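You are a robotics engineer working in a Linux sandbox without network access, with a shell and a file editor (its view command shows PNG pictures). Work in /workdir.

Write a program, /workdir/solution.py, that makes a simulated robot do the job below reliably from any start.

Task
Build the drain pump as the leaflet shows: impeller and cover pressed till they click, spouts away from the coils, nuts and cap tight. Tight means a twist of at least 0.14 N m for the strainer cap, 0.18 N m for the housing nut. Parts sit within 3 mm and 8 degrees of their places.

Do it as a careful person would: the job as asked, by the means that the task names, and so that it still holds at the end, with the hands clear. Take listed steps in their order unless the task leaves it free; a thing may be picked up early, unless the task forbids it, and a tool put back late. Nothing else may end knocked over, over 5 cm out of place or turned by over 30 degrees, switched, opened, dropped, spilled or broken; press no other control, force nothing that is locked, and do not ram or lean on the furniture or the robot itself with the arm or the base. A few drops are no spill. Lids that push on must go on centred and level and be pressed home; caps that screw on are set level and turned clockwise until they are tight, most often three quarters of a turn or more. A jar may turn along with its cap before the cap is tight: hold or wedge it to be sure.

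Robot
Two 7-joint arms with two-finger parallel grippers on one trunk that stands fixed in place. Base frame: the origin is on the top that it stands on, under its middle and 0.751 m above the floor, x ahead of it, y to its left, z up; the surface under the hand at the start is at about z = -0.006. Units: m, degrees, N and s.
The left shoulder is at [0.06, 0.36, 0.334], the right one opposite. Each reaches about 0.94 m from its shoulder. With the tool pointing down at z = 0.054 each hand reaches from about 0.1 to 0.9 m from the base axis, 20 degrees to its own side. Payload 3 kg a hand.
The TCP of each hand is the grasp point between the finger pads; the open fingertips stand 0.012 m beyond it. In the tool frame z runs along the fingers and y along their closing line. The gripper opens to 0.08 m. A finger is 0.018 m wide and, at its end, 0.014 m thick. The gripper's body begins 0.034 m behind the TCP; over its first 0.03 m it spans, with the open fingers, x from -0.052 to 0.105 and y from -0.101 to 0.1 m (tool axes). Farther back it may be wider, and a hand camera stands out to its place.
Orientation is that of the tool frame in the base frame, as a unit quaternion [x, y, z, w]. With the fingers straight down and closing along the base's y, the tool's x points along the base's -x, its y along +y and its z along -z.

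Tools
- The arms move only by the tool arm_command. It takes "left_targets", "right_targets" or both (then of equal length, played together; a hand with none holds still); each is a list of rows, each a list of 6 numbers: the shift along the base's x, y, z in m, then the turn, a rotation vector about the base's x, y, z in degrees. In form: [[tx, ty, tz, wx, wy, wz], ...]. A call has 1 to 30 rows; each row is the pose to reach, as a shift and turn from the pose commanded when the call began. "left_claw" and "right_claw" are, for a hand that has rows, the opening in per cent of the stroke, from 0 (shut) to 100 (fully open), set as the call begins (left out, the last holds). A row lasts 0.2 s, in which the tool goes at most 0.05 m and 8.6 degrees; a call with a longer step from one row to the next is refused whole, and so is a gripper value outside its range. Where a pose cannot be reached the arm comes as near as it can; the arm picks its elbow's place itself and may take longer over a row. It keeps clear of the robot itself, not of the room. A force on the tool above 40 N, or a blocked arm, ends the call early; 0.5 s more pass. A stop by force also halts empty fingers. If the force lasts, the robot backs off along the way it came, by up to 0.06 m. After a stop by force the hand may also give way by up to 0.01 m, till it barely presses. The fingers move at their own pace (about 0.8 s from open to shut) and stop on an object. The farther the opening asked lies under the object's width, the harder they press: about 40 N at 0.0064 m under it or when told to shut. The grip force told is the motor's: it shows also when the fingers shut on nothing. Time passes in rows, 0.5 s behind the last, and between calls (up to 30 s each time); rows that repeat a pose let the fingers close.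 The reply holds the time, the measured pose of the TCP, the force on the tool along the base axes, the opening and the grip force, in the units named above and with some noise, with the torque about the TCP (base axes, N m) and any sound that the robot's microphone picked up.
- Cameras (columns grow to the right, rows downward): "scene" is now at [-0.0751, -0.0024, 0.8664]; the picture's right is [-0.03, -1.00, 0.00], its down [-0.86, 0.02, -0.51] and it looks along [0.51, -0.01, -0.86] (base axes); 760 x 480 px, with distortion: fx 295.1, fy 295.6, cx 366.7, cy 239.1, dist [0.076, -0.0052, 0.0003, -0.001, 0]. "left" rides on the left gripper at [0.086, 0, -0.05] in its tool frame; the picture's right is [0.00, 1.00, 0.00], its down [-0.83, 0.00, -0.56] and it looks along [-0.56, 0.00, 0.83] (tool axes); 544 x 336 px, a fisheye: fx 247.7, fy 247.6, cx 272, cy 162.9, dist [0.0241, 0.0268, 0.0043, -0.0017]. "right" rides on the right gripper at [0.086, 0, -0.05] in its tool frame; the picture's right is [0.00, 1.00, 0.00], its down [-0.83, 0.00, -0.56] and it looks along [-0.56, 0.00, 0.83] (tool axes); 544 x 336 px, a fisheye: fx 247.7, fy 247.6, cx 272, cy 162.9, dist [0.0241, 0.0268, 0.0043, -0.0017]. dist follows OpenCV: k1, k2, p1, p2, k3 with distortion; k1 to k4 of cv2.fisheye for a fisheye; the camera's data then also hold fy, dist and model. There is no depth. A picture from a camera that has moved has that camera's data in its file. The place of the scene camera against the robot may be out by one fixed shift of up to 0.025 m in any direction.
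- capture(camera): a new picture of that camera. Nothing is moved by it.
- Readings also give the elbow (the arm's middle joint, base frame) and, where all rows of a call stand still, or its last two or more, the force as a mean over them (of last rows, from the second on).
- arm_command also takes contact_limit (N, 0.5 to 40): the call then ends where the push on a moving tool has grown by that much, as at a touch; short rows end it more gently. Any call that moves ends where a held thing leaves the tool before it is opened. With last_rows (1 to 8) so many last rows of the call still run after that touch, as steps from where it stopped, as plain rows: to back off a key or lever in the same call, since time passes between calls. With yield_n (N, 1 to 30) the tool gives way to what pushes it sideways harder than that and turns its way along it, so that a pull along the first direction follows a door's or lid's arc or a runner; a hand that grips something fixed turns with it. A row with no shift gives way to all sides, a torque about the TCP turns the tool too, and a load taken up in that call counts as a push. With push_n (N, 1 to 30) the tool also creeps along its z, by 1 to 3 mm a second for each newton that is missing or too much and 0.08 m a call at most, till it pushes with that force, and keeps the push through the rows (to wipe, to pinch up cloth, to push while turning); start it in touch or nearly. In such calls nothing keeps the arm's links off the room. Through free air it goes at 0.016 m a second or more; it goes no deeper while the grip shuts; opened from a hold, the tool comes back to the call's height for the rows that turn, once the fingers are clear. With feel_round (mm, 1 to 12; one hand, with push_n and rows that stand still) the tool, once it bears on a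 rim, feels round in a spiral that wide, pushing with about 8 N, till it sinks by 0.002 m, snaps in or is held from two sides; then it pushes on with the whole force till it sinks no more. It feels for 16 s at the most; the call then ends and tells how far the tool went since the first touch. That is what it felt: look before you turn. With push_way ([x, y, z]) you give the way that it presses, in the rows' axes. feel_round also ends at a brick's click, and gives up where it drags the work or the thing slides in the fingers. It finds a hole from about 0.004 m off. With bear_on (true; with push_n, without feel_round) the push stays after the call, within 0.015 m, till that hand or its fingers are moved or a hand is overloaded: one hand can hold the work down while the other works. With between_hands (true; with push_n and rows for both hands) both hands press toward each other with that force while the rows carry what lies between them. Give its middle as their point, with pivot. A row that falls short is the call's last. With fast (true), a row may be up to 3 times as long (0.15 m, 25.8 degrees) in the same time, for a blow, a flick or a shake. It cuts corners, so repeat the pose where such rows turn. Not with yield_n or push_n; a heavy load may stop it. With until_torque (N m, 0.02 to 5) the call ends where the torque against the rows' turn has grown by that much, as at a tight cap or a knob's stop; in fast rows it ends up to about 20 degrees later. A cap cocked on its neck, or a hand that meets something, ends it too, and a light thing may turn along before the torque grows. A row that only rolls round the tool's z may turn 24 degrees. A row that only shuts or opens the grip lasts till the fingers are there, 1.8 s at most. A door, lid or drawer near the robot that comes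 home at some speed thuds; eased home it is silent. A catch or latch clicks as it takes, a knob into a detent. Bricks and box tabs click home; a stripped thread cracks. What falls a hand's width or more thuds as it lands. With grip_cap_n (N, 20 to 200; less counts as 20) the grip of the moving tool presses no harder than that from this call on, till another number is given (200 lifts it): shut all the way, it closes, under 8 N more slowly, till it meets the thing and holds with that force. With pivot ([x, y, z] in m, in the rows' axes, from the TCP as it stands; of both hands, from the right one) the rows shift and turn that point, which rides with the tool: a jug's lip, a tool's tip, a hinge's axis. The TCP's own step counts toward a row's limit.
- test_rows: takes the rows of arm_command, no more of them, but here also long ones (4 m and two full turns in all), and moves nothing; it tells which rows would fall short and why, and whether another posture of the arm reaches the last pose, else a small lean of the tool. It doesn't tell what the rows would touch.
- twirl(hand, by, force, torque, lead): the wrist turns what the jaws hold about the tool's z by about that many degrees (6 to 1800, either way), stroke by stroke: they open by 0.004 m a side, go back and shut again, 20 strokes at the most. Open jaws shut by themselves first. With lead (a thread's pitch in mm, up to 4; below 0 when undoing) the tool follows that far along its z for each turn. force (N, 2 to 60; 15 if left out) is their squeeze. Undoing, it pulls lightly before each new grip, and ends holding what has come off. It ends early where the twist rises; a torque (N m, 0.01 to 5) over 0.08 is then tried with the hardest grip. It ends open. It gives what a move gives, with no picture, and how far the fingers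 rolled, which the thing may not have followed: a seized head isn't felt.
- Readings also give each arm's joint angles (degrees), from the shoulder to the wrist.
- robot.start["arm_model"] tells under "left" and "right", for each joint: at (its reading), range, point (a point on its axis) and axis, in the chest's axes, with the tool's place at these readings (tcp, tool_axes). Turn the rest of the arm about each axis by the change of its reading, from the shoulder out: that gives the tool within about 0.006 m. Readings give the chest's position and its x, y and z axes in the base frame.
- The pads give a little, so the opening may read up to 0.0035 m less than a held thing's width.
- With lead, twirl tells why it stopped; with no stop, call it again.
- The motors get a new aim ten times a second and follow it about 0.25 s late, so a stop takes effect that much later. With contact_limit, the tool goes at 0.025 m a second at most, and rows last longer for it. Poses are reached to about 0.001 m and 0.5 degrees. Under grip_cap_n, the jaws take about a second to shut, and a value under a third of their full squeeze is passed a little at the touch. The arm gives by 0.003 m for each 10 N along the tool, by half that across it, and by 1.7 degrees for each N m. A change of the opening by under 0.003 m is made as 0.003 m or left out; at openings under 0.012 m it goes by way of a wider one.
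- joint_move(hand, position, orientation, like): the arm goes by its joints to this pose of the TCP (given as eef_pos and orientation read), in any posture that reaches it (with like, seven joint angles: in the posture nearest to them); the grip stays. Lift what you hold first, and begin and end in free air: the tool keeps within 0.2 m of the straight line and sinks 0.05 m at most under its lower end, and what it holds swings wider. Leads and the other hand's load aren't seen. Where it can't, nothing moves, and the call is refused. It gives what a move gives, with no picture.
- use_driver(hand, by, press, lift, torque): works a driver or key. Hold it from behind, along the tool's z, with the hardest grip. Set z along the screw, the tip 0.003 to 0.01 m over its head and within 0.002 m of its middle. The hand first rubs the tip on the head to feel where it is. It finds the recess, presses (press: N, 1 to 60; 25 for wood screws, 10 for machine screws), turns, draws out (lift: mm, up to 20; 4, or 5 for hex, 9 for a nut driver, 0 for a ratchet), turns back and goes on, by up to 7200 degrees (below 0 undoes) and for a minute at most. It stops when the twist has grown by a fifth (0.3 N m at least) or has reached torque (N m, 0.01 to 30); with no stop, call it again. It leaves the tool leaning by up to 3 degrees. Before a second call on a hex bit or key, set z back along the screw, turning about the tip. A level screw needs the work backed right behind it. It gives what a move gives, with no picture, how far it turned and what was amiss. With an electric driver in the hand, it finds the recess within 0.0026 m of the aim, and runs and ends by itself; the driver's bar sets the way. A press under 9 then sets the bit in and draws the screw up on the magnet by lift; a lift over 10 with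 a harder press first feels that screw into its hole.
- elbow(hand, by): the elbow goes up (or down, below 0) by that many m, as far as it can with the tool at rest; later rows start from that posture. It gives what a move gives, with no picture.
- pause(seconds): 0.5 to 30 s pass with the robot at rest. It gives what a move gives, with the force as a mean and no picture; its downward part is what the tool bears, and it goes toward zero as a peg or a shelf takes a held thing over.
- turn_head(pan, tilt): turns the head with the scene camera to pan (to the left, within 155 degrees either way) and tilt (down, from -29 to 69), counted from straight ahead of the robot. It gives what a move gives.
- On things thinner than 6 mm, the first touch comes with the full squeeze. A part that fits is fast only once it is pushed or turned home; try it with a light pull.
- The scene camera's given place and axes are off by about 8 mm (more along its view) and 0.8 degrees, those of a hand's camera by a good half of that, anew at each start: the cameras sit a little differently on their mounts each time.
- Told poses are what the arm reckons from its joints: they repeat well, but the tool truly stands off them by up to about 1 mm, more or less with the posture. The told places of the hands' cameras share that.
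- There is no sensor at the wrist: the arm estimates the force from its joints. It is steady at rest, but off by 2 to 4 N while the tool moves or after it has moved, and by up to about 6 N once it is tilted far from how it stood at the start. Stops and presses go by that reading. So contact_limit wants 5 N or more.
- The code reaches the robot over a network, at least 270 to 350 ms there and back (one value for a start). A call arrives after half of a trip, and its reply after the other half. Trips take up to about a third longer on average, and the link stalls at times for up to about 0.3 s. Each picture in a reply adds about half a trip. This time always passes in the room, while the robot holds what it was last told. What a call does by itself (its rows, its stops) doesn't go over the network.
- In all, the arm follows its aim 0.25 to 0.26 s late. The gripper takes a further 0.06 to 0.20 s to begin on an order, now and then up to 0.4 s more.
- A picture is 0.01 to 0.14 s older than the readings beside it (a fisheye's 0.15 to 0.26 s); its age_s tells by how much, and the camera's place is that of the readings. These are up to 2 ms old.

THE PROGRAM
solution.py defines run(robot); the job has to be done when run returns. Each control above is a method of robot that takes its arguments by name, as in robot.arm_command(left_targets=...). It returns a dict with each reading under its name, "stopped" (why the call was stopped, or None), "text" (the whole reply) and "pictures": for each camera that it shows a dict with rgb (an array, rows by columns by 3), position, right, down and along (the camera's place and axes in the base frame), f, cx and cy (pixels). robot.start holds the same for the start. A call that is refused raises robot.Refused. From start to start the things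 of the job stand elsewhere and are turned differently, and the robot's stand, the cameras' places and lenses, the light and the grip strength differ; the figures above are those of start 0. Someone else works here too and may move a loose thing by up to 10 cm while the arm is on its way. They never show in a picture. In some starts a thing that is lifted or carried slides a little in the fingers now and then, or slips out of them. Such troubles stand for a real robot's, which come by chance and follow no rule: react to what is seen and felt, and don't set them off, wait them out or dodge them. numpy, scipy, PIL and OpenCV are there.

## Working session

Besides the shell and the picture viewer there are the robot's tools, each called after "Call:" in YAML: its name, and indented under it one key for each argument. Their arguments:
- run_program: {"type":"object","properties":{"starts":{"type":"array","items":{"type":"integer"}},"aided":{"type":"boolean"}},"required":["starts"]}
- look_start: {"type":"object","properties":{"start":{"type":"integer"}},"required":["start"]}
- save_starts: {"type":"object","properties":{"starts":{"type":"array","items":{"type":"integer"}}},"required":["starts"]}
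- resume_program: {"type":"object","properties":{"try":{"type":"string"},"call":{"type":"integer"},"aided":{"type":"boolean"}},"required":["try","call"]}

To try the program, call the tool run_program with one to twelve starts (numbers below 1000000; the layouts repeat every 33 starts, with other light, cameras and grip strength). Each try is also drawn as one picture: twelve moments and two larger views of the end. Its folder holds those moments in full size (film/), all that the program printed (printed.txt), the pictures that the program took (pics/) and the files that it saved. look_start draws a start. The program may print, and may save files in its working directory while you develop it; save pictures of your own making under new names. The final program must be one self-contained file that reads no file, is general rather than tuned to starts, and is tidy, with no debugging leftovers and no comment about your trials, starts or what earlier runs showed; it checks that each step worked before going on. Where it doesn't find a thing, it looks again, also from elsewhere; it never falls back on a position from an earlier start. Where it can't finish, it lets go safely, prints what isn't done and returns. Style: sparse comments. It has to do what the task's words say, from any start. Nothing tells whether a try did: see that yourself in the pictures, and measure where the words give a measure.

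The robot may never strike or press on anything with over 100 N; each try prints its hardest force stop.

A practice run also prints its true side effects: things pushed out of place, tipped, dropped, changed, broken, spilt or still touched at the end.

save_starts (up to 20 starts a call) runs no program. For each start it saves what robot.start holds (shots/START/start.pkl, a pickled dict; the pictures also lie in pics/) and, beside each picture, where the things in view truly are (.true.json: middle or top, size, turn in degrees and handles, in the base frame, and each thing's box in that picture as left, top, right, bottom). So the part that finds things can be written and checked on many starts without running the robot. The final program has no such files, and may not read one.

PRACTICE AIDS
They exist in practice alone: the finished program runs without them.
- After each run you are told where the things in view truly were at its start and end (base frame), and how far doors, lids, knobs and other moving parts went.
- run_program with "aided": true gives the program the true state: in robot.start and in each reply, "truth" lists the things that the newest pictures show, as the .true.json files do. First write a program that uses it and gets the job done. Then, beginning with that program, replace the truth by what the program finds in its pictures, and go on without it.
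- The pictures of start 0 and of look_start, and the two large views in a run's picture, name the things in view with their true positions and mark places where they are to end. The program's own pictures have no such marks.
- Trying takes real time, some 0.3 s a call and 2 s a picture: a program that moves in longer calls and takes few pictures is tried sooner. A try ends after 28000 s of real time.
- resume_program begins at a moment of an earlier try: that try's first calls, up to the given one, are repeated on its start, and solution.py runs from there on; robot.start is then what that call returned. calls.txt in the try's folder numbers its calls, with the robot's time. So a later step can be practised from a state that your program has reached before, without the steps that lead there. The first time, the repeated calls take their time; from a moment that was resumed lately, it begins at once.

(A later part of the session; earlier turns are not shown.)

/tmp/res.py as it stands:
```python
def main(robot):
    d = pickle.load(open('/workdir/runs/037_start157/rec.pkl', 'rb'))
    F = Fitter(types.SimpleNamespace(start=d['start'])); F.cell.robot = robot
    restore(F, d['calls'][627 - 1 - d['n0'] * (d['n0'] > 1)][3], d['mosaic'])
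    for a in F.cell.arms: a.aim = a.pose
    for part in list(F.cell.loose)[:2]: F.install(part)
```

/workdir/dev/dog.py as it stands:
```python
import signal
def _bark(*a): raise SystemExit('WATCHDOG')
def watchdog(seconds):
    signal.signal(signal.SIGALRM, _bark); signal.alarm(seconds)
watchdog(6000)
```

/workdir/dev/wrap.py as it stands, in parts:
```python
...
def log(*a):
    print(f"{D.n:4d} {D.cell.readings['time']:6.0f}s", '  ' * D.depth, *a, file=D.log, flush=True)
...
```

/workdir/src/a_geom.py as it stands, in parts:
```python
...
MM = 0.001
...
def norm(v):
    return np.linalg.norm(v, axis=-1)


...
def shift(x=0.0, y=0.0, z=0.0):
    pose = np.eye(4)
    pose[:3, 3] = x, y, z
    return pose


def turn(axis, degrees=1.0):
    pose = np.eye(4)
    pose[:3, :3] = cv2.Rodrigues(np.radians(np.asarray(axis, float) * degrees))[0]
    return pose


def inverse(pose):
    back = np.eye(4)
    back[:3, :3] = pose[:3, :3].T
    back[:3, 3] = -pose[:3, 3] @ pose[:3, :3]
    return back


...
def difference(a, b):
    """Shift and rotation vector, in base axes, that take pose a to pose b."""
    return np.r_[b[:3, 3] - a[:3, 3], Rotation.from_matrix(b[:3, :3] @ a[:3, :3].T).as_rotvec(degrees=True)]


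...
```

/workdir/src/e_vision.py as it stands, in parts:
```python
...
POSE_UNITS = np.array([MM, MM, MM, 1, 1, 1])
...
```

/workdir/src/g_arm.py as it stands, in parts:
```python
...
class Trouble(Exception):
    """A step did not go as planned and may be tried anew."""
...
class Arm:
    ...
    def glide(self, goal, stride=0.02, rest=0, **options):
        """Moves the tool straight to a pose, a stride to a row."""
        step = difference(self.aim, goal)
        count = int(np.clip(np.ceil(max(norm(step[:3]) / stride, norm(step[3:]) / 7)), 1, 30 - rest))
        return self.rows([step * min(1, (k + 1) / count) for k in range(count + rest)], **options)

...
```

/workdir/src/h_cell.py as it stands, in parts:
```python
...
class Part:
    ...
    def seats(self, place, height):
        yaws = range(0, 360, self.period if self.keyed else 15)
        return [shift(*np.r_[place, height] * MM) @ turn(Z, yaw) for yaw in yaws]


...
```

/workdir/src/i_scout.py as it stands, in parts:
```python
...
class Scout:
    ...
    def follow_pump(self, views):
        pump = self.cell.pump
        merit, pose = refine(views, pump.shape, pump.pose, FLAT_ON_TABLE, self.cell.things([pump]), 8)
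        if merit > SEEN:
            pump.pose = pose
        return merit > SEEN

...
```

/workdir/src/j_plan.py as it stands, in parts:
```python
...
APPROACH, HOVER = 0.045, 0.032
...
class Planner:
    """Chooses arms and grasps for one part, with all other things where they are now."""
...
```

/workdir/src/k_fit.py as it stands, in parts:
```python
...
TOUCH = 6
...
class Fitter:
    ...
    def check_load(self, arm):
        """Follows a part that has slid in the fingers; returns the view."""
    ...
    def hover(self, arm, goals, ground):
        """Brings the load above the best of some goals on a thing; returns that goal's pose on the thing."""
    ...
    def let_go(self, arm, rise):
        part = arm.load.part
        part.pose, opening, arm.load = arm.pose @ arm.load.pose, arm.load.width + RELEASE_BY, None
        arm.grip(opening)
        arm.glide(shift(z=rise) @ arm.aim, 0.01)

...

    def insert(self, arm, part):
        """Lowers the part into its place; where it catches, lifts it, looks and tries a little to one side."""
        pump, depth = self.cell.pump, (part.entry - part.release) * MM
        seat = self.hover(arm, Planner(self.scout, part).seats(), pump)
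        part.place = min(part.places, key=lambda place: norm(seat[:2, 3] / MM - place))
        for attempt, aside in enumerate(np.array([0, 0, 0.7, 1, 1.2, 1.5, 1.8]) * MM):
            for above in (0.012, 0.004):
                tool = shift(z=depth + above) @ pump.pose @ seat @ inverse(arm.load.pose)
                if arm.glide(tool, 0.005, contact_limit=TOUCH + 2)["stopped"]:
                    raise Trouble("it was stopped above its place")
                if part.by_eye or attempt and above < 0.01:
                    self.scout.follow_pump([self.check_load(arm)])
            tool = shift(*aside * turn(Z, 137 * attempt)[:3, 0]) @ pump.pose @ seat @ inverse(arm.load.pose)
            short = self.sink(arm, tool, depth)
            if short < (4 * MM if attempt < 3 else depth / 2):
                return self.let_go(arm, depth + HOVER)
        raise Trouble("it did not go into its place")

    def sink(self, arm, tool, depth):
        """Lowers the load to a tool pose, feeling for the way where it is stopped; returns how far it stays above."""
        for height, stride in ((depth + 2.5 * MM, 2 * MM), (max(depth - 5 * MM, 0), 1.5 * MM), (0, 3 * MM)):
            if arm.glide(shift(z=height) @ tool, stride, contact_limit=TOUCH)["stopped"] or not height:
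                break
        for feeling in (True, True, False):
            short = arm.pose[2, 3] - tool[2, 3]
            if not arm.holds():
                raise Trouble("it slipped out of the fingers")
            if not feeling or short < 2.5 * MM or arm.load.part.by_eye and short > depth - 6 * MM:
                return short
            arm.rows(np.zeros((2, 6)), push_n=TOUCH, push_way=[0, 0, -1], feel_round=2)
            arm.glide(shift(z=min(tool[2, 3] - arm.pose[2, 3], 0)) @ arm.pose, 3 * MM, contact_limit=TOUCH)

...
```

```bash
cd /workdir && cat dev/wrap.py dev/build.sh dev/res.sh; cat src/d_models.py
```

```text
# ---- dev only
import pickle, time, types, traceback, sys, os
np.set_printoptions(precision=2, suppress=True, linewidth=200)
KEY={'rotor':'magnet rotor','bearing':'brass bearing','impeller':'white impeller','seal':'red pump seal','housing':'pump housing','nut':'housing nut','strainer':'blue strainer','cap':'strainer cap','cover':'yellow terminal cover'}
def true_pose(t):
    n = t['name']; T = shift(*t['centre']) @ turn(Z, t['yaw'] + (90 if 'board' in n or 'leaf' in n else 0)) @ shift(z=-t['size'][2] / 2)
    return T @ shift(y={'pump motor': .0125, 'pump housing': -.017}.get(n, 0))
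D = types.SimpleNamespace(n=0, calls=[], truth={}, depth=0, log=None, cell=None, ck={}, t0=time.time())
def log(*a):
    print(f"{D.n:4d} {D.cell.readings['time']:6.0f}s", '  ' * D.depth, *a, file=D.log, flush=True)
def note_truth(r):
    for t in r.get('truth') or []:
        k = t['name']
        if 'nut' in k:
            same = [u for u in r['truth'] if u['name'] == k]; old = D.truth.get(k, [])
            keep = [o for o in old if all(norm(np.subtract(o['centre'], u['centre'])) > .003 for u in same)]
            D.truth[k] = (same + keep)[:4]
        else: D.truth[k] = [t]
def terr(part, pose):
    ts = D.truth.get(KEY[part.name.split()[-1]])
    if not ts or pose is None: return ''
    m = apply(pose, part.shape.middle); t = min(ts, key=lambda t: norm(m - t['centre']))
    if part.shape is HOUSING: m = apply(pose, [0, .017, .039])
    return f"err {(m - t['centre']) / MM} tilt {tilt(pose):.1f}/{t['tilt']} yaw {heading(pose[:3, 0]):.1f}/{t['yaw']}"
def perr():
    ts = D.truth.get('pump motor')
    if not ts or D.cell.pump.pose is None: return ''
    return f"pump err {(difference(true_pose(ts[0]), D.cell.pump.pose) / POSE_UNITS)[[0, 1, 2, 5]]}"
def onpump(part):
    ts, m = D.truth.get(KEY[part.name.split()[-1]]), D.truth.get('pump motor')
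    if not ts or not m: return ''
    M = true_pose(m[0]); t = min(ts, key=lambda t: norm(apply(M, np.r_[part.place, part.home] * MM) - t['centre']))
    c = apply(inverse(M), t['centre']) / MM - np.r_[part.place, part.shape.middle[2] / MM] - (0, 17 * (part.shape is HOUSING), 0)
    return f"TRUE on pump {c} home {part.home} tilt {t['tilt']} yaw {wrap(t['yaw'] - m[0]['yaw']):.1f}"
def state(F):
    c = F.cell; m = F.scout.mosaic
    return dict(n=D.n, table=c.table, headroom=c.headroom, pump=c.pump.pose, leaflet=(c.leaflet.shape is LEAFLET, c.leaflet.pose), boards=[(b.shape is ROTOR_BOARD, b.pose) for b in c.boards],
                loose={p.name: (p.pose, p.place) for p in c.loose}, fitted={p.name: (p.pose, p.place) for p in c.fitted}, mounts=[a.camera.mount for a in c.arms], snaps=c.clicked,
                loads=[a.load and (a.load.part.name, a.load.pose, a.load.width, a.load.seen, a.load.origin) for a in c.arms], truth=dict(D.truth),
                readings={k: v for k, v in c.readings.items() if k not in ('pictures', 'arm_model', 'truth', 'text')})
def restore(F, s, mosaic=None):
    c = F.cell; D.n = s['n']; D.truth = dict(s['truth']); c.table, c.headroom, c.pump.pose, c.clicked = s['table'], s['headroom'], s['pump'], s['snaps']; c.readings.update(s['readings'])
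    c.leaflet = Thing(LEAFLET if s['leaflet'][0] else UNSEEN, s['leaflet'][1]); c.boards = [Thing(ROTOR_BOARD if r else HOUSING_BOARD, p) for r, p in s['boards']]
    parts = {p.name: p for p in c.loose}
    for p in list(c.loose):
        if p.name in s['fitted']:
            p.pose, p.place = s['fitted'][p.name]; c.pump.shape = c.pump.shape.joined(p.shape, p.seats(p.place, p.home)[0]); c.loose.remove(p); c.fitted.append(p)
        else: p.pose, p.place = s['loose'][p.name]
    for a, m, l in zip(c.arms, s['mounts'], s['loads']): a.camera.mount = m; a.load = l and Load(parts[l[0]], *(l[1:] + (None,))[:4])
    if mosaic:
        m = F.scout.mosaic = Mosaic.__new__(Mosaic); m.__dict__.update(mosaic)
    return parts
def traced(cls, name, after=None, before=None):
    if not hasattr(cls, name): return
    f = getattr(cls, name)
    def g(self, *a, **k):
        if before: log(name, before(self, *a))
        D.depth += 1; t = time.time()
        try: r = f(self, *a, **k)
        except Trouble as e:
            D.depth -= 1; log(name, 'TROUBLE', e); raise
        D.depth -= 1
        if after: log(name, '->', after(self, r, *a), f'[{time.time() - t:.0f}]')
        return r
    setattr(cls, name, g)
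def instrument():
    raw = Cell.call
    def call(self, control, **a):
        D.cell = self; D.n += 1
        try: r = raw(self, control, **a)
        except Trouble as e:
            D.calls.append((control, a, str(e), None)); log('REFUSED', str(e)[:200]); raise
        note_truth(r); keep = {k: v for k, v in r.items() if k != 'pictures'}
        if control == 'capture':
            p = dict(r['pictures'][a['camera']]); p['rgb'] = cv2.imencode('.png', p['rgb'])[1]; keep['pictures'] = {a['camera']: p}
        D.calls.append((control, a, keep, state(D.F) if control == 'capture' else None))
        heard = [l for l in r['text'].splitlines() if 'heard' in l or 'out of reach' in l or 'felt' in l]
        if control == 'arm_command':
            h = 'left' if 'left_targets' in a else 'right'; P = np.array(r[h + '_eef_pos'])
            if self.pump.pose is not None and norm((P - self.pump.pose[:3, 3])[:2]) < .09: P = apply(inverse(self.pump.pose), P)
            o = {k: (round(v, 1) if isinstance(v, float) else v) for k, v in a.items() if 'targets' not in k and k != 'push_way'}
            log('.', h[0], len(a[h + '_targets']), np.array(a[h + '_targets'][-1]) / POSE_UNITS, o, 'at', P / MM, 'F', r[h + '_wrist_force'], 'Tz', r[h + '_ft_torque'][2], 'gap', r[h + '_finger_gap'], r[h + '_gripper_force'], r['stopped'] or '', *heard)
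        elif r.get('stopped') or heard: log('.', control, r['stopped'], *heard)
        return r
    Cell.call = call
    traced(Scout, 'explore', lambda s, r: '\n' + '\n'.join(f'      {p.name} {"NONE" if p.pose is None else terr(p, p.pose)}' for p in s.cell.loose))
    traced(Scout, 'find_pump', lambda s, r, v: f'{r} {perr()}')
    traced(Scout, 'calibrate', lambda s, r, a, v: f'{a.side} {r} {difference(a.camera.told, a.camera.mount) / POSE_UNITS} {perr()}')
    traced(Scout, 'recognise', lambda s, r, p, v, *a: f'{p.name} {len(v)} {r[0]:.2f} {terr(p, r[1])}')
    traced(Scout, 'inspect', lambda s, r, p, *a: f'{r} {terr(p, p.pose)}')
    traced(Scout, 'follow_pump', lambda s, r, v: f'{len(v)} {perr()}')
    traced(Scout, 'survey', None, lambda s, o: o)
    traced(Planner, 'next_move', lambda s, r: f'{r[0].arm.side} cost {r[0].cost:.1f} lean {180 - tilt(r[0].grasp):.0f} {"direct" if r[1] is None else "STAGED"}')
    traced(Fitter, 'take', lambda s, r, p, k: terr(p, k.arm.pose @ k.arm.load.pose), lambda s, p, k: '')
    traced(Fitter, 'see_load', lambda s, r, arm, view, *a: f'{r[0]:.2f} {terr(arm.load.part, view.tool @ r[1])}')
    traced(Fitter, 'check_load', lambda s, r, arm: terr(arm.load.part, r.tool @ arm.load.pose))
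    for n in ('insert', 'set_down', 'recover', 'press', 'screw', 'let_go', 'hover', 'nudge'): traced(Fitter, n, None, lambda *a: '')
    traced(Fitter, 'sink', lambda s, r, *a: f'{r / MM:.1f}')
    traced(Fitter, 'review', lambda s, r, p, *a: f'{r if r is None else round(r, 1)} {terr(p, p.pose)} {onpump(p)}')
    def ck(s, p):
        D.ck[p.name] = state(s); return '======== ' + p.name
    traced(Fitter, 'install', lambda s, r, p: f'DONE {p.name} {onpump(p)}', ck)
    g = globals(); rf = g['refine']
    def refine_(views, shape, *a, **k):
        r = rf(views, shape, *a, **k)
        if sys._getframe(1).f_code.co_name not in ('identify', '<genexpr>'): log('refine', sys._getframe(1).f_code.co_name, f'{r[0]:.2f}')
        return r
    g['refine'] = refine_
    init = Fitter.__init__
    def init_(self, robot):
        init(self, robot); D.F = self; D.cell = self.cell; D.start = dict(robot.start); note_truth(robot.start)
    Fitter.__init__ = init_
def resumed(robot, path, name):
    d = pickle.load(open(f'/workdir/runs/{path}/rec.pkl', 'rb'))
    F = Fitter(types.SimpleNamespace(start=d['start'])); F.cell.robot = robot
    return F, restore(F, d['ck'][name], d['mosaic'])
main = run
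def run(robot):
    watchdog(LIMIT); D.log = open('log.txt', 'w'); instrument()
    try: main(robot)
    except BaseException:
        traceback.print_exc(file=D.log); print(traceback.format_exc()[-400:])
    finally:
        signal.alarm(0); log('END', f'{time.time() - D.t0:.0f}'); m = D.F.scout.mosaic
        pickle.dump(dict(start=D.start, calls=D.calls, ck=D.ck, n0=D.n - len(D.calls), mosaic=m and dict(points=m.points.astype(np.float32), top=m.top, seen=m.seen)), open('rec.pkl', 'wb'))
LIMIT = 7000
#!/bin/sh
cd /workdir; cat src/*.py dev/dog.py "$@" > solution.py; python3 -m py_compile solution.py && wc -l solution.py
#!/bin/sh
# usage: res.sh 033_start113 261 count
cat > /tmp/res.py <<F
def main(robot):
    d = pickle.load(open('/workdir/runs/$1/rec.pkl', 'rb'))
    F = Fitter(types.SimpleNamespace(start=d['start'])); F.cell.robot = robot
    restore(F, d['calls'][$2 - 1 - d['n0'] * (d['n0'] > 1)][3], d['mosaic'])
    for a in F.cell.arms: a.aim = a.pose
    for part in list(F.cell.loose)[:${3:-1}]: F.install(part)
F
/workdir/dev/build.sh dev/wrap.py /tmp/res.py
def both_sides(make):
    return [make(s) for s in (-1, 1)]


STUD = 62.0
TERMINAL = -61.0
MOTOR = Shape(
    Box((-80, -75, 0), (80, 50, 6), 1.2),
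    Drum(34, 54, 60, bore=17, bevel=1),
    Drum(20.1, 59, 63, bore=17, bevel=0.7),
    Drum(18, 6, 59.5, bore=10.7),
    Box((-16, -72, 6), (16, -50, 44), 0.8),
    Box((-9, TERMINAL - 5, 44), (9, TERMINAL + 5, 54), 1.2),
    Box((-33, -62, 6), (33, -50, 34), seen=False),
    *both_sides(lambda s: Box((25 * s, -13, 54), (74 * s, 13, 60), 1.2)),
    *both_sides(lambda s: Drum(3, 60, 80, bevel=1, pose=shift(s * STUD * MM))),
    *both_sides(lambda s: Drum(6, 6, 54, pose=shift(s * STUD * MM))),
    *both_sides(lambda s: Box((7 * s, -55, 6), (41.5 * s, -25, 39.5), 3)),
    *both_sides(lambda s: Box((17 * s, -25, 6), (32 * s, 20, 35), 0.5)))
ROTOR = Shape(Drum(10, 0, 36, bevel=1), Drum(6, 36, 54, bevel=0.5), Drum(3, 54, 66, bevel=1))
BEARING = Shape(Drum(16, 0, 12, bore=6.8, bevel=1))
IMPELLER = Shape(Drum(20, 0, 2, bevel=0.5), Drum(7, 2, 18, bevel=0.7),
                 *[Box((-19.2, -1, 2), (19.2, 1, 13), pose=turn(Z, a)) for a in (0, 60, 120)])
SEAL = Shape(Drum(26, 0, 9, bore=21.3, bevel=1))
STRAINER = Shape(Drum(18.4, 0, 30, bore=15.8, bevel=1), Drum(17, 0, 2, seen=False), Drum(6, 2, 50, bevel=0.5))
CAP = Shape(Drum(28.3, 0, 29, bore=25.3, bevel=1), Drum(25.4, 13, 28, bore=12.3), Drum(12.4, 26, 28), Drum(27, 27, 29))
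NUT = Shape(Drum(12.95, 5, 20.85, bore=3.5, bevel=1.55), Drum(5.6, 6, 21.65, bore=3.3),
            Drum(8.45, 0, 6, bore=3.3, bevel=0.35))
COVER = Shape(Box((-13, -9, 0), (13, 9, 18), 0.3))
HOUSING = Shape(
    Drum(30, 0, 41, bevel=0.5),
    Drum(24, 41, 78, bore=19, bevel=0.5),
    Drum(10.8, 22, 57, bore=8, bevel=0.8, pose=shift(z=53 * MM) @ turn(X, -90)),
    Drum(9, 22, 63, bore=5.6, bevel=0.8, pose=shift(9.7 * MM, 0, 22 * MM) @ turn(Z, -12) @ turn(X, -90)),
    *both_sides(lambda s: Box((25 * s, -12, 0), (58 * s, 12, 6), 0.5)),
    *both_sides(lambda s: Box((66 * s, -12, 0), (74 * s, 12, 6), 0.5)),
    *[Box((56 * s, 4 * t, 0), (68 * s, 12 * t, 6), 0.5) for s in (-1, 1) for t in (-1, 1)],
    *both_sides(lambda s: Drum(8, 0, 6, bore=3.6, pose=shift(s * STUD * MM))))
BOARD_HEIGHT = 8 * MM
ROTOR_BOARD = Shape(Box((-120, -95, 0), (120, 95, 8), 0.8), Drum(15.6, 8, 20, bore=11, pose=shift(0.07, -0.05)))
HOUSING_BOARD = Shape(Box((-120, -100, 0), (120, 100, 8), 0.8))
LEAFLET = Shape(Box((-2, -222, -5), (2, 222, 308), pose=turn(Y, 29.8)), Box((135, -222, 0), (192, 222, 200)))
UNSEEN = Shape(Box((450, -700, 0), (900, 700, 280)))
MAST = Shape(Drum(55, -10, 90), Box((-100, -36, 80), (50, 36, 125)), Box((-50, -22, 0), (25, 22, 800)),
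             Box((-160, -70, 760), (30, 70, 950)))
ARM_FOOT = Shape(Drum(75, -10, 50), Drum(62, 0, 300), Box((-155, -95, -10), (10, 95, 40)),
                 Box((-140, -65, 0), (0, 65, 110)))
ARM_FOOT_GUARD = Shape(*ARM_FOOT.solids, Drum(92, -100, 175, bevel=35))
FOOT_PLATE = Shape(Box((-160, -97, -10), (97, 97, 0)))
HAND = Shape(Box((-19.5, -101, -66), (19.5, 101, -34), 4),
             Box((-25, -100, -105), (25, 100, -56), 8),
             Box((-52, -18, -88), (-19, 18, -49)),
             Box((-38, -52, -88), (-19, 52, -43)),
             Box((-14, -22, -14), (14, 22, 14), pose=shift(0.099, 0, -0.069) @ turn(Y, -34)),
             Box((20, -8, -100), (85, 8, -72)),
             Box((-25, -95, -150), (25, 95, -100), 15))
PAD_HALF, PAD_TIP = 8.8, 11.5


@functools.lru_cache(maxsize=None)
def fingers(gap_mm):
    g = gap_mm / 2
    return Shape(*both_sides(lambda s: Box((-PAD_HALF, s * g, -6), (PAD_HALF, s * (g + 14.5), PAD_TIP))),
                 *both_sides(lambda s: Box((-9, s * (g + 10), -16), (9, s * (g + 21), -6))),
                 *both_sides(lambda s: Box((-10, s * (g + 17), -36), (10, s * (g + 27), -15))))
```

```bash
cd /workdir && cat > dev/pumpstat.py <<'E'
import re,glob,sys,numpy as np,collections
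np.set_printoptions(precision=2,suppress=True,linewidth=200)
S=collections.defaultdict(list)
for f in sorted(sum([glob.glob(f'runs/{r}_start*/log.txt') for r in sys.argv[1:]],[])):
    part=None
    for l in open(f):
        m=re.search(r'======== (.*)',l)
        if m: part=m.group(1)
        m=re.search(r'follow_pump -> (\d+) pump err \[(.*?)\]',l)
        if m and part:
            S[part,int(m.group(1))].append((np.array(m.group(2).split(),float),f))
for k,v in S.items():
    e=np.array([x[0] for x in v]); d=np.hypot(e[:,0],e[:,1])
    print(k,len(e),'xy med/90/max',np.percentile(d,[50,90,100]),'yaw',np.percentile(abs(e[:,3]),[50,90,100]), v[int(np.argmax(d))][1])
E
python3 dev/pumpstat.py 032 033 037; python3 dev/lg.py 037_161 1 2000 | sed -n '/======== housing/,/DONE housing/p' | cut -c1-200 | head -90
```

```text
('rotor', 1) 33 xy med/90/max [0.77 1.13 1.58] yaw [0.33 0.58 0.73] runs/032_start126/log.txt
('rotor', 2) 33 xy med/90/max [0.69 1.27 1.64] yaw [0.26 0.47 0.61] runs/032_start104/log.txt
('bearing', 1) 32 xy med/90/max [0.7  1.38 1.7 ] yaw [0.33 0.52 0.59] runs/033_start121/log.txt
('bearing', 2) 59 xy med/90/max [0.67 1.27 1.72] yaw [0.33 0.54 0.63] runs/033_start107/log.txt
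('impeller', 1) 32 xy med/90/max [0.78 1.36 1.71] yaw [0.27 0.6  0.92] runs/037_start132/log.txt
('impeller', 2) 64 xy med/90/max [0.66 1.18 1.63] yaw [0.28 0.48 0.77] runs/037_start132/log.txt
('seal', 1) 35 xy med/90/max [0.91 1.52 2.5 ] yaw [0.23 0.6  0.78] runs/037_start132/log.txt
('seal', 2) 62 xy med/90/max [0.6  1.34 1.8 ] yaw [0.28 0.59 0.8 ] runs/037_start132/log.txt
('housing', 1) 98 xy med/90/max [0.98 1.66 2.42] yaw [0.36 1.01 1.21] runs/037_start139/log.txt
('housing', 2) 30 xy med/90/max [0.83 1.66 1.82] yaw [0.26 0.64 0.77] runs/032_start118/log.txt
('first housing nut', 1) 29 xy med/90/max [0.89 1.56 1.96] yaw [0.24 0.71 0.8 ] runs/032_start126/log.txt
('first housing nut', 2) 60 xy med/90/max [0.7  1.19 1.8 ] yaw [0.24 0.55 0.74] runs/033_start120/log.txt
('second housing nut', 1) 29 xy med/90/max [0.7  1.51 1.81] yaw [0.3  0.64 1.45] runs/033_start130/log.txt
('second housing nut', 2) 66 xy med/90/max [0.94 1.48 1.92] yaw [0.25 0.56 1.39] runs/032_start126/log.txt
('strainer', 1) 29 xy med/90/max [0.77 1.57 2.04] yaw [0.32 0.76 1.02] runs/033_start110/log.txt
('strainer', 2) 29 xy med/90/max [0.83 1.23 2.  ] yaw [0.26 0.67 1.06] runs/033_start120/log.txt
('strainer cap', 1) 67 xy med/90/max [0.81 1.11 1.45] yaw [0.29 0.5  0.77] runs/032_start117/log.txt
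('strainer cap', 2) 58 xy med/90/max [0.72 1.38 1.76] yaw [0.32 0.62 0.83] runs/033_start101/log.txt
('terminal cover', 1) 28 xy med/90/max [0.99 1.49 1.72] yaw [0.37 0.78 1.75] runs/037_start139/log.txt
('terminal cover', 2) 56 xy med/90/max [0.76 1.47 2.  ] yaw [0.34 0.56 0.81] runs/037_start156/log.txt
('seal', 3) 23 xy med/90/max [0.49 1.02 1.12] yaw [0.27 0.47 0.5 ] runs/033_start113/log.txt
246 install ======== housing
252 next_move -> left cost 1.7 lean 6 direct
267 sink -> 18.9
273 sink -> 19.6
279 sink -> 19.2
285 sink -> 19.7
291 sink -> 19.1
297 sink -> 19.7
306 sink -> -0.3
312 review -> 0.1 err [0.23 -0.26 0.41] tilt 0.4/0 yaw 5.4/5.0 TRUE on pump [-0.37 0.65 60.] home 60 tilt 0 yaw 0.0
312 install -> DONE housing TRUE on pump [-0.37 0.65 60.] home 60 tilt 0 yaw 0.0
```

```bash
cd /workdir && sed -n '/======== housing/,/DONE housing/p' runs/037_start161/log.txt | grep -v "see_load\|refine" | cut -c1-210 | head -90; for f in runs/03[237]_start*/log.txt; do echo -n "$f: "; sed -n '/======== housing/,/DONE housing/p' $f | grep "sink ->" | awk '{printf "%s ", $5}'; echo; done
```

```text
 246    512s  install ======== housing
 252    524s      recognise -> housing 3 0.71 err [0.79 0.53 0.4 ] tilt 0.2/0 yaw 135.5/136.0 [7]
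 252    524s    inspect -> True err [0.79 0.53 0.4 ] tilt 0.0/0 yaw 135.5/136.0 [16]
 252    524s    next_move -> left cost 1.7 lean 6 direct [1]
 252    524s    take 
 253    529s      . l 1 [0. 0. 0. 0. 0. 0.] {'left_claw': 77.5} at [ 372.3 -177.2  174.4] F [-1.2, 0.9, 1.5] Tz 0.01 gap 0.0623 0.1 
 256    535s      . l 9 [  0.14  -0.04 -45.     0.     0.    -0.  ] {'contact_limit': 8} at [ 403.8 -197.5   75.1] F [-1.9, 1.4, 2.9] Tz 0.26 gap 0.0623 0.0 
 257    536s      . l 1 [0. 0. 0. 0. 0. 0.] {'left_claw': 0.0} at [ 403.8 -197.4   75.2] F [-1.9, 1.3, 2.8] Tz 0.26 gap 0.0471 39.5 
 259    539s      . l 5 [-0.14  0.04 45.   -0.   -0.    0.  ] {} at [ 403.7 -197.6  119.6] F [-2.4, 0.8, 0.5] Tz 0.01 gap 0.0471 39.9 
 259    539s    take -> err [ 0.7   0.32 -0.2 ] tilt 0.1/0 yaw 135.4/135.0 [12]
 259    539s    insert 
 259    539s      hover 
 261    543s        check_load -> err [0.08 0.62 0.5 ] tilt 0.3/0 yaw 5.4/5.0 [3]
 261    543s        follow_pump -> 1 pump err [ 0.54 -1.23  0.54  1.07] [0]
 262    546s      . l 5 [  0.87  -1.65 -20.33   0.03   0.13   0.72] {'contact_limit': 8} at [  0.31  -0.25 166.56] F [-0.9, 1.6, 1.9] Tz 0.08 gap 0.0471 40.4 
 263    546s      check_load -> err [-0.02  0.41  0.35] tilt 0.2/0 yaw 5.9/6.0 [3]
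 263    546s      follow_pump -> 1 pump err [ 0.74 -1.04  0.54  1.06] [1]
 264    549s      . l 2 [ 0.19  0.19 -7.99 -0.03 -0.    0.01] {'contact_limit': 8} at [ -0.09  -0.2  158.86] F [-1.5, 2.2, 2.7] Tz 0.12 gap 0.0471 39.7 
 265    549s      check_load -> err [-0.28  0.42  0.65] tilt 0.2/0 yaw 5.9/6.0 [2]
 265    549s      follow_pump -> 1 pump err [ 0.45 -1.25  0.54  1.09] [0]
 266    551s        . l 1 [-0.31 -0.21 -1.5  -0.    0.01  0.05] {'contact_limit': 6} at [  0.32  -0.04 156.56] F [-0.6, 1.3, 2.6] Tz 0.1 gap 0.0471 40.1 
 267    553s        . l 6 [ 0.   0.  -7.5 -0.  -0.   0. ] {'contact_limit': 6} at [  0.34   0.16 153.86] F [-2.2, 0.8, 2.2] Tz 0.07 gap 0.0471 39.8 stopped in row 5 (left hand): the force on the tool changed by
 267    553s      sink -> 18.9 [5]
 268    555s      . l 3 [-0.02 -0.41 12.61  0.01 -0.43  0.3 ] {'contact_limit': 8} at [  0.37  -0.54 166.86] F [-1.1, 1.0, -0.1] Tz -0.18 gap 0.0471 39.7 
 269    555s      check_load -> err [-0.11 -0.33  0.23] tilt 0.2/0 yaw 6.3/6.0 [3]
 269    555s      follow_pump -> 1 pump err [ 0.56 -1.22  0.54  1.11] [1]
 270    557s      . l 2 [ 0.14  0.06 -7.95 -0.01 -0.01  0.05] {'contact_limit': 8} at [  0.23  -0.76 158.96] F [-0.9, 0.8, 2.4] Tz 0.09 gap 0.0471 40.1 
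 271    557s      check_load -> err [-0.18 -0.34 -0.14] tilt 0.2/0 yaw 6.3/6.0 [3]
 271    557s      follow_pump -> 1 pump err [ 0.38 -1.41  0.54  0.98] [0]
 272    560s        . l 1 [-0.22 -0.21 -1.53  0.01 -0.02 -0.12] {'contact_limit': 6} at [  0.54  -0.6  157.46] F [-0.1, 0.1, 2.0] Tz 0.09 gap 0.0471 39.9 
 273    562s        . l 6 [ 0.   0.  -7.5 -0.  -0.  -0. ] {'contact_limit': 6} at [  0.73  -0.72 154.56] F [-0.6, 0.9, 2.8] Tz 0.03 gap 0.0471 39.7 stopped in row 6 (left hand): the force on the tool changed by
 273    562s      sink -> 19.6 [6]
 274    563s      . l 3 [-0.5   0.44 11.92 -0.1   0.07 -0.31] {'contact_limit': 8} at [  0.57  -0.3  166.76] F [-2.0, 1.2, 0.7] Tz -0.2 gap 0.0471 39.8 
 275    563s      check_load -> err [-0.35 -0.02  0.47] tilt 0.2/0 yaw 6.2/6.0 [2]
 275    563s      follow_pump -> 1 pump err [ 0.52 -1.22  0.54  1.01] [0]
 276    566s      . l 2 [ 0.19  0.19 -8.01 -0.   -0.02  0.04] {'contact_limit': 8} at [  0.28  -0.67 158.06] F [-1.2, -0.4, 3.0] Tz 0.12 gap 0.0471 39.8 
 277    566s      check_load -> err [-0.3  -0.21 -0.03] tilt 0.2/0 yaw 6.2/6.0 [2]
 277    566s      follow_pump -> 1 pump err [ 0.46 -1.35  0.54  0.98] [0]
 278    568s        . l 1 [-0.04 -0.83 -1.5  -0.01 -0.   -0.02] {'contact_limit': 6} at [  0.25  -0.53 156.66] F [-2.1, 0.0, 2.3] Tz 0.12 gap 0.0471 39.7 
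 279    570s        . l 6 [ 0.   0.  -7.5 -0.  -0.   0. ] {'contact_limit': 6} at [  0.78  -0.28 154.16] F [-1.7, 1.5, 2.7] Tz 0.04 gap 0.0471 40.1 stopped in row 5 (left hand): the force on the tool changed by
 279    570s      sink -> 19.2 [5]
 280    572s      . l 3 [-0.5  -0.01 12.31  0.02 -0.3  -0.22] {'contact_limit': 8} at [ -0.14  -0.49 166.26] F [-2.5, 2.4, 0.9] Tz -0.21 gap 0.0471 40.1 
 281    572s      check_load -> err [-0.34 -0.48  0.01] tilt 0.7/0 yaw 5.7/6.0 [2]
 281    572s      follow_pump -> 1 pump err [ 0.62 -1.32  0.54  1.18] [0]
 282    574s      . l 2 [ 0.19  0.04 -8.01  0.01 -0.05  0.26] {'contact_limit': 8} at [ -0.39  -0.39 158.36] F [-1.9, 0.2, 1.2] Tz 0.12 gap 0.0471 39.0 
 283    574s      check_load -> err [-0.43 -0.57  0.3 ] tilt 0.7/0 yaw 5.7/6.0 [3]
 283    574s      follow_pump -> 1 pump err [ 0.47 -1.43  0.54  1.09] [0]
 284    577s        . l 1 [ 0.5   0.66 -1.5   0.    0.05 -0.12] {'contact_limit': 6} at [ -0.23  -0.3  157.16] F [-0.7, -0.3, 2.1] Tz 0.09 gap 0.0471 39.1 
 285    579s        . l 5 [ 0.   0.  -7.5  0.  -0.  -0. ] {'contact_limit': 6} at [ -0.17  -0.71 154.66] F [-0.7, -0.2, 3.8] Tz 0.09 gap 0.0471 40.3 stopped in row 4 (left hand): the force on the tool changed b
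 285    579s      sink -> 19.7 [5]
 286    580s      . l 3 [ 0.46  0.52 11.8   0.33  0.38  0.45] {'contact_limit': 8} at [  0.86   0.49 167.06] F [-2.0, -0.8, -0.3] Tz -0.21 gap 0.0471 40.1 
 287    580s      check_load -> err [ 0.34 -0.35  0.31] tilt 0.4/0 yaw 6.1/6.0 [2]
 287    580s      follow_pump -> 1 pump err [ 0.8  -1.29  0.54  1.21] [0]
 288    583s      . l 2 [ 0.29  0.13 -8.02  0.02 -0.09  0.22] {'contact_limit': 8} at [  0.61   0.38 158.66] F [-0.7, 0.6, 1.6] Tz 0.1 gap 0.0471 39.7 
 289    583s      check_load -> err [ 0.17 -0.43  0.67] tilt 0.4/0 yaw 6.6/7.0 [3]
 289    583s      follow_pump -> 1 pump err [ 0.54 -1.54  0.54  0.97] [1]
 290    586s        . l 2 [-1.49 -0.42 -1.51 -0.01 -0.01 -0.23] {'contact_limit': 6} at [ -0.3    0.62 156.96] F [-0.7, 0.0, 2.2] Tz 0.09 gap 0.0471 39.6 
 291    587s        . l 5 [ 0.   0.  -7.5  0.  -0.   0. ] {'contact_limit': 6} at [ -0.1    0.6  154.06] F [-0.4, 1.0, 2.1] Tz 0.13 gap 0.0471 40.2 stopped in row 3 (left hand): the force on the tool changed by
 291    587s      sink -> 19.1 [4]
 292    588s      . l 3 [ 0.45 -0.81 12.38 -0.4   0.12 -0.06] {'contact_limit': 8} at [ -0.01  -0.41 166.96] F [-0.5, -0.3, 1.0] Tz 0.0 gap 0.0471 39.3 
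 293    588s      check_load -> err [-0.25  0.43 -0.28] tilt 0.7/1 yaw 5.9/6.0 [2]
 293    588s      follow_pump -> 1 pump err [ 0.64 -1.19  0.54  1.11] [0]
 294    591s      . l 2 [ 0.1   0.32 -7.99  0.31 -0.19  0.29] {'contact_limit': 8} at [  0.06  -0.67 159.26] F [-1.0, 1.3, 2.3] Tz 0.13 gap 0.0471 39.4 
 295    591s      check_load -> err [-0.42 -0.41  0.03] tilt 0.2/0 yaw 6.4/6.0 [2]
 295    591s      follow_pump -> 1 pump err [ 0.58 -1.27  0.54  1.01] [0]
 296    594s        . l 2 [ 1.17 -0.93 -1.49 -0.02  0.01 -0.07] {'contact_limit': 6} at [  1.1   -1.8  157.56] F [-1.2, 1.3, 2.0] Tz 0.13 gap 0.0471 39.3 
 297    596s        . l 5 [ 0.   0.  -7.5  0.   0.  -0. ] {'contact_limit': 6} at [  1.37  -2.13 154.66] F [-1.0, 0.7, 4.3] Tz 0.13 gap 0.0471 39.7 stopped in row 5 (left hand): the force on the tool changed by
 297    596s      sink -> 19.7 [4]
 298    597s      . l 3 [-1.31  1.75 11.81  0.07  0.12 -0.4 ] {'contact_limit': 8} at [  0.05   0.62 166.66] F [-1.3, -0.5, 1.7] Tz -0.04 gap 0.0471 39.6 
 299    597s      check_load -> err [-0.48 -0.04 -0.3 ] tilt 0.3/0 yaw 5.9/6.0 [2]
 299    597s      follow_pump -> 1 pump err [ 0.57 -1.34  0.54  1.15] [0]
 300    600s      . l 2 [ 0.05 -0.11 -8.08 -0.13  0.08  0.15] {'contact_limit': 8} at [ -0.07   0.3  158.46] F [-1.6, 0.1, 3.8] Tz 0.15 gap 0.0471 40.3 
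 301    600s      check_load -> err [-0.33 -0.53  0.4 ] tilt 0.3/0 yaw 5.9/6.0 [2]
 301    600s      follow_pump -> 1 pump err [ 0.28 -1.34  0.54  0.97] [0]
 302    602s        . l 2 [-0.7   1.78 -1.5  -0.03 -0.01 -0.15] {'contact_limit': 6} at [ -0.03   1.81 156.76] F [-1.0, 0.2, 2.8] Tz 0.12 gap 0.0471 39.7 
 303    604s        . l 5 [ 0.   0.  -7.5  0.  -0.   0. ] {'contact_limit': 6} at [  0.09   2.   148.86] F [-0.8, -0.4, 1.2] Tz 0.09 gap 0.0471 39.6 
 304    606s        . l 5 [  0.    0.  -14.5   0.   -0.    0. ] {'contact_limit': 6} at [ -0.02   1.91 143.66] F [-1.6, 0.9, 2.8] Tz 0.02 gap 0.0471 40.3 stopped in row 4 (left hand): the force on the tool chan
 305    610s        . l 2 [0. 0. 0. 0. 0. 0.] {'push_n': 6, 'feel_round': 2} at [ -0.54   1.66 134.66] F [-1.1, 0.8, 1.0] Tz -0.05 gap 0.0471 39.5 stopped in row 2 (left hand): it sank and bears again, or is he
 306    610s        . l 1 [0. 0. 0. 0. 0. 0.] {'contact_limit': 6} at [ -0.54   1.66 134.56] F [-1.6, 1.2, 2.0] Tz -0.04 gap 0.0471 39.6 
 306    610s      sink -> -0.3 [16]
 306    610s      let_go 
 307    612s        . l 1 [0. 0. 0. 0. 0. 0.] {'left_claw': 71.2} at [ -0.45   1.55 134.56] F [-1.3, 1.0, 1.7] Tz -0.05 gap 0.057 0.0 
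 308    614s        . l 6 [ 0.   0.  51.5  0.   0.   0. ] {} at [ -0.3    2.14 186.26] F [-0.8, 0.9, 1.8] Tz -0.13 gap 0.057 0.1 
 312    619s      follow_pump -> 2 pump err [ 0.08 -0.13  0.54  0.15] [0]
 312    619s    review -> 0.1 err [ 0.23 -0.26  0.41] tilt 0.4/0 yaw 5.4/5.0 TRUE on pump [-0.37  0.65 60.  ] home 60 tilt 0 yaw 0.0 [6]
 312    619s  install -> DONE housing TRUE on pump [-0.37  0.65 60.  ] home 60 tilt 0 yaw 0.0 [165]
runs/032_start100/log.txt: 0.4 
runs/032_start103/log.txt: 0.8 
runs/032_start104/log.txt: 2.2 
runs/032_start107/log.txt: 
runs/032_start108/log.txt: -0.5 
runs/032_start112/log.txt: 0.3 
runs/032_start117/log.txt: 1.5 
runs/032_start118/log.txt: 19.8 0.5 
runs/032_start120/log.txt: 
runs/032_start125/log.txt: 24.0 0.1 
runs/032_start126/log.txt: -0.7 
runs/032_start131/log.txt: 0.9 
runs/033_start101/log.txt: 20.9 1.0 
runs/033_start105/log.txt: 
runs/033_start107/log.txt: 0.0 
runs/033_start109/log.txt: -0.5 
runs/033_start110/log.txt: 0.1 
runs/033_start111/log.txt: 0.2 
runs/033_start113/log.txt: 
runs/033_start120/log.txt: 0.1 
runs/033_start121/log.txt: -0.1 
runs/033_start125/log.txt: 0.8 
runs/033_start130/log.txt: 1.0 
runs/033_start137/log.txt: -1.7 
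runs/037_start132/log.txt: 1.6 
runs/037_start135/log.txt: 0.4 
runs/037_start139/log.txt: 1.3 
runs/037_start147/log.txt: 
runs/037_start148/log.txt: 0.8 
runs/037_start149/log.txt: 0.4 
runs/037_start152/log.txt: -1.8 
runs/037_start155/log.txt: 
runs/037_start156/log.txt: 0.5 
runs/037_start157/log.txt: 0.3 
runs/037_start160/log.txt: 0.1 
runs/037_start161/log.txt: 18.9 19.6 19.2 19.7 19.1 19.7 -0.3 
```

```bash
cd /workdir && python3 - <<'E'
p='src/k_fit.py'; s=open(p).read()
old=s[s.index('    def insert(self'):s.index('    def sink(self')]
new='''    def insert(self, arm, part):
        """Lowers the part into its place; where it catches, lifts it, looks and tries a little to one side."""
        pump, depth = self.cell.pump, (part.entry - part.release) * MM
        unobstructed = pump.pose
        seat = self.hover(arm, Planner(self.scout, part).seats(), pump)
        part.place = min(part.places, key=lambda place: norm(seat[:2, 3] / MM - place))
        for attempt, aside in enumerate(np.array([0, 0, 0, 0.8, 0.8, 1.2, 1.2, 1.5, 1.5, 1.8]) * MM):
            for above in (0.012, 0.004):
                tool = shift(z=depth + above) @ pump.pose @ seat @ inverse(arm.load.pose)
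                if arm.glide(tool, 0.005, contact_limit=TOUCH + 2)["stopped"]:
                    raise Trouble("it was stopped above its place")
                if part.by_eye or attempt and above < 0.01:
                    self.scout.follow_pump([self.check_load(arm)])
            unmoved = norm(difference(pump.pose, unobstructed) / POSE_UNITS) < 3
            base = unobstructed if unmoved and attempt in (2, 4, 6) else pump.pose
            tool = shift(*aside * turn(Z, 110 * attempt)[:3, 0]) @ base @ seat @ inverse(arm.load.pose)
            if self.sink(arm, tool, depth) < (4 * MM if attempt < 3 else depth / 2):
                return self.let_go(arm, depth + HOVER)
        raise Trouble("it did not go into its place")

'''
open(p,'w').write(s.replace(old,new))
E
dev/build.sh dev/wrap.py; awk 'length>120' src/*.py | wc -l
```

```text
2154 solution.py
0
```

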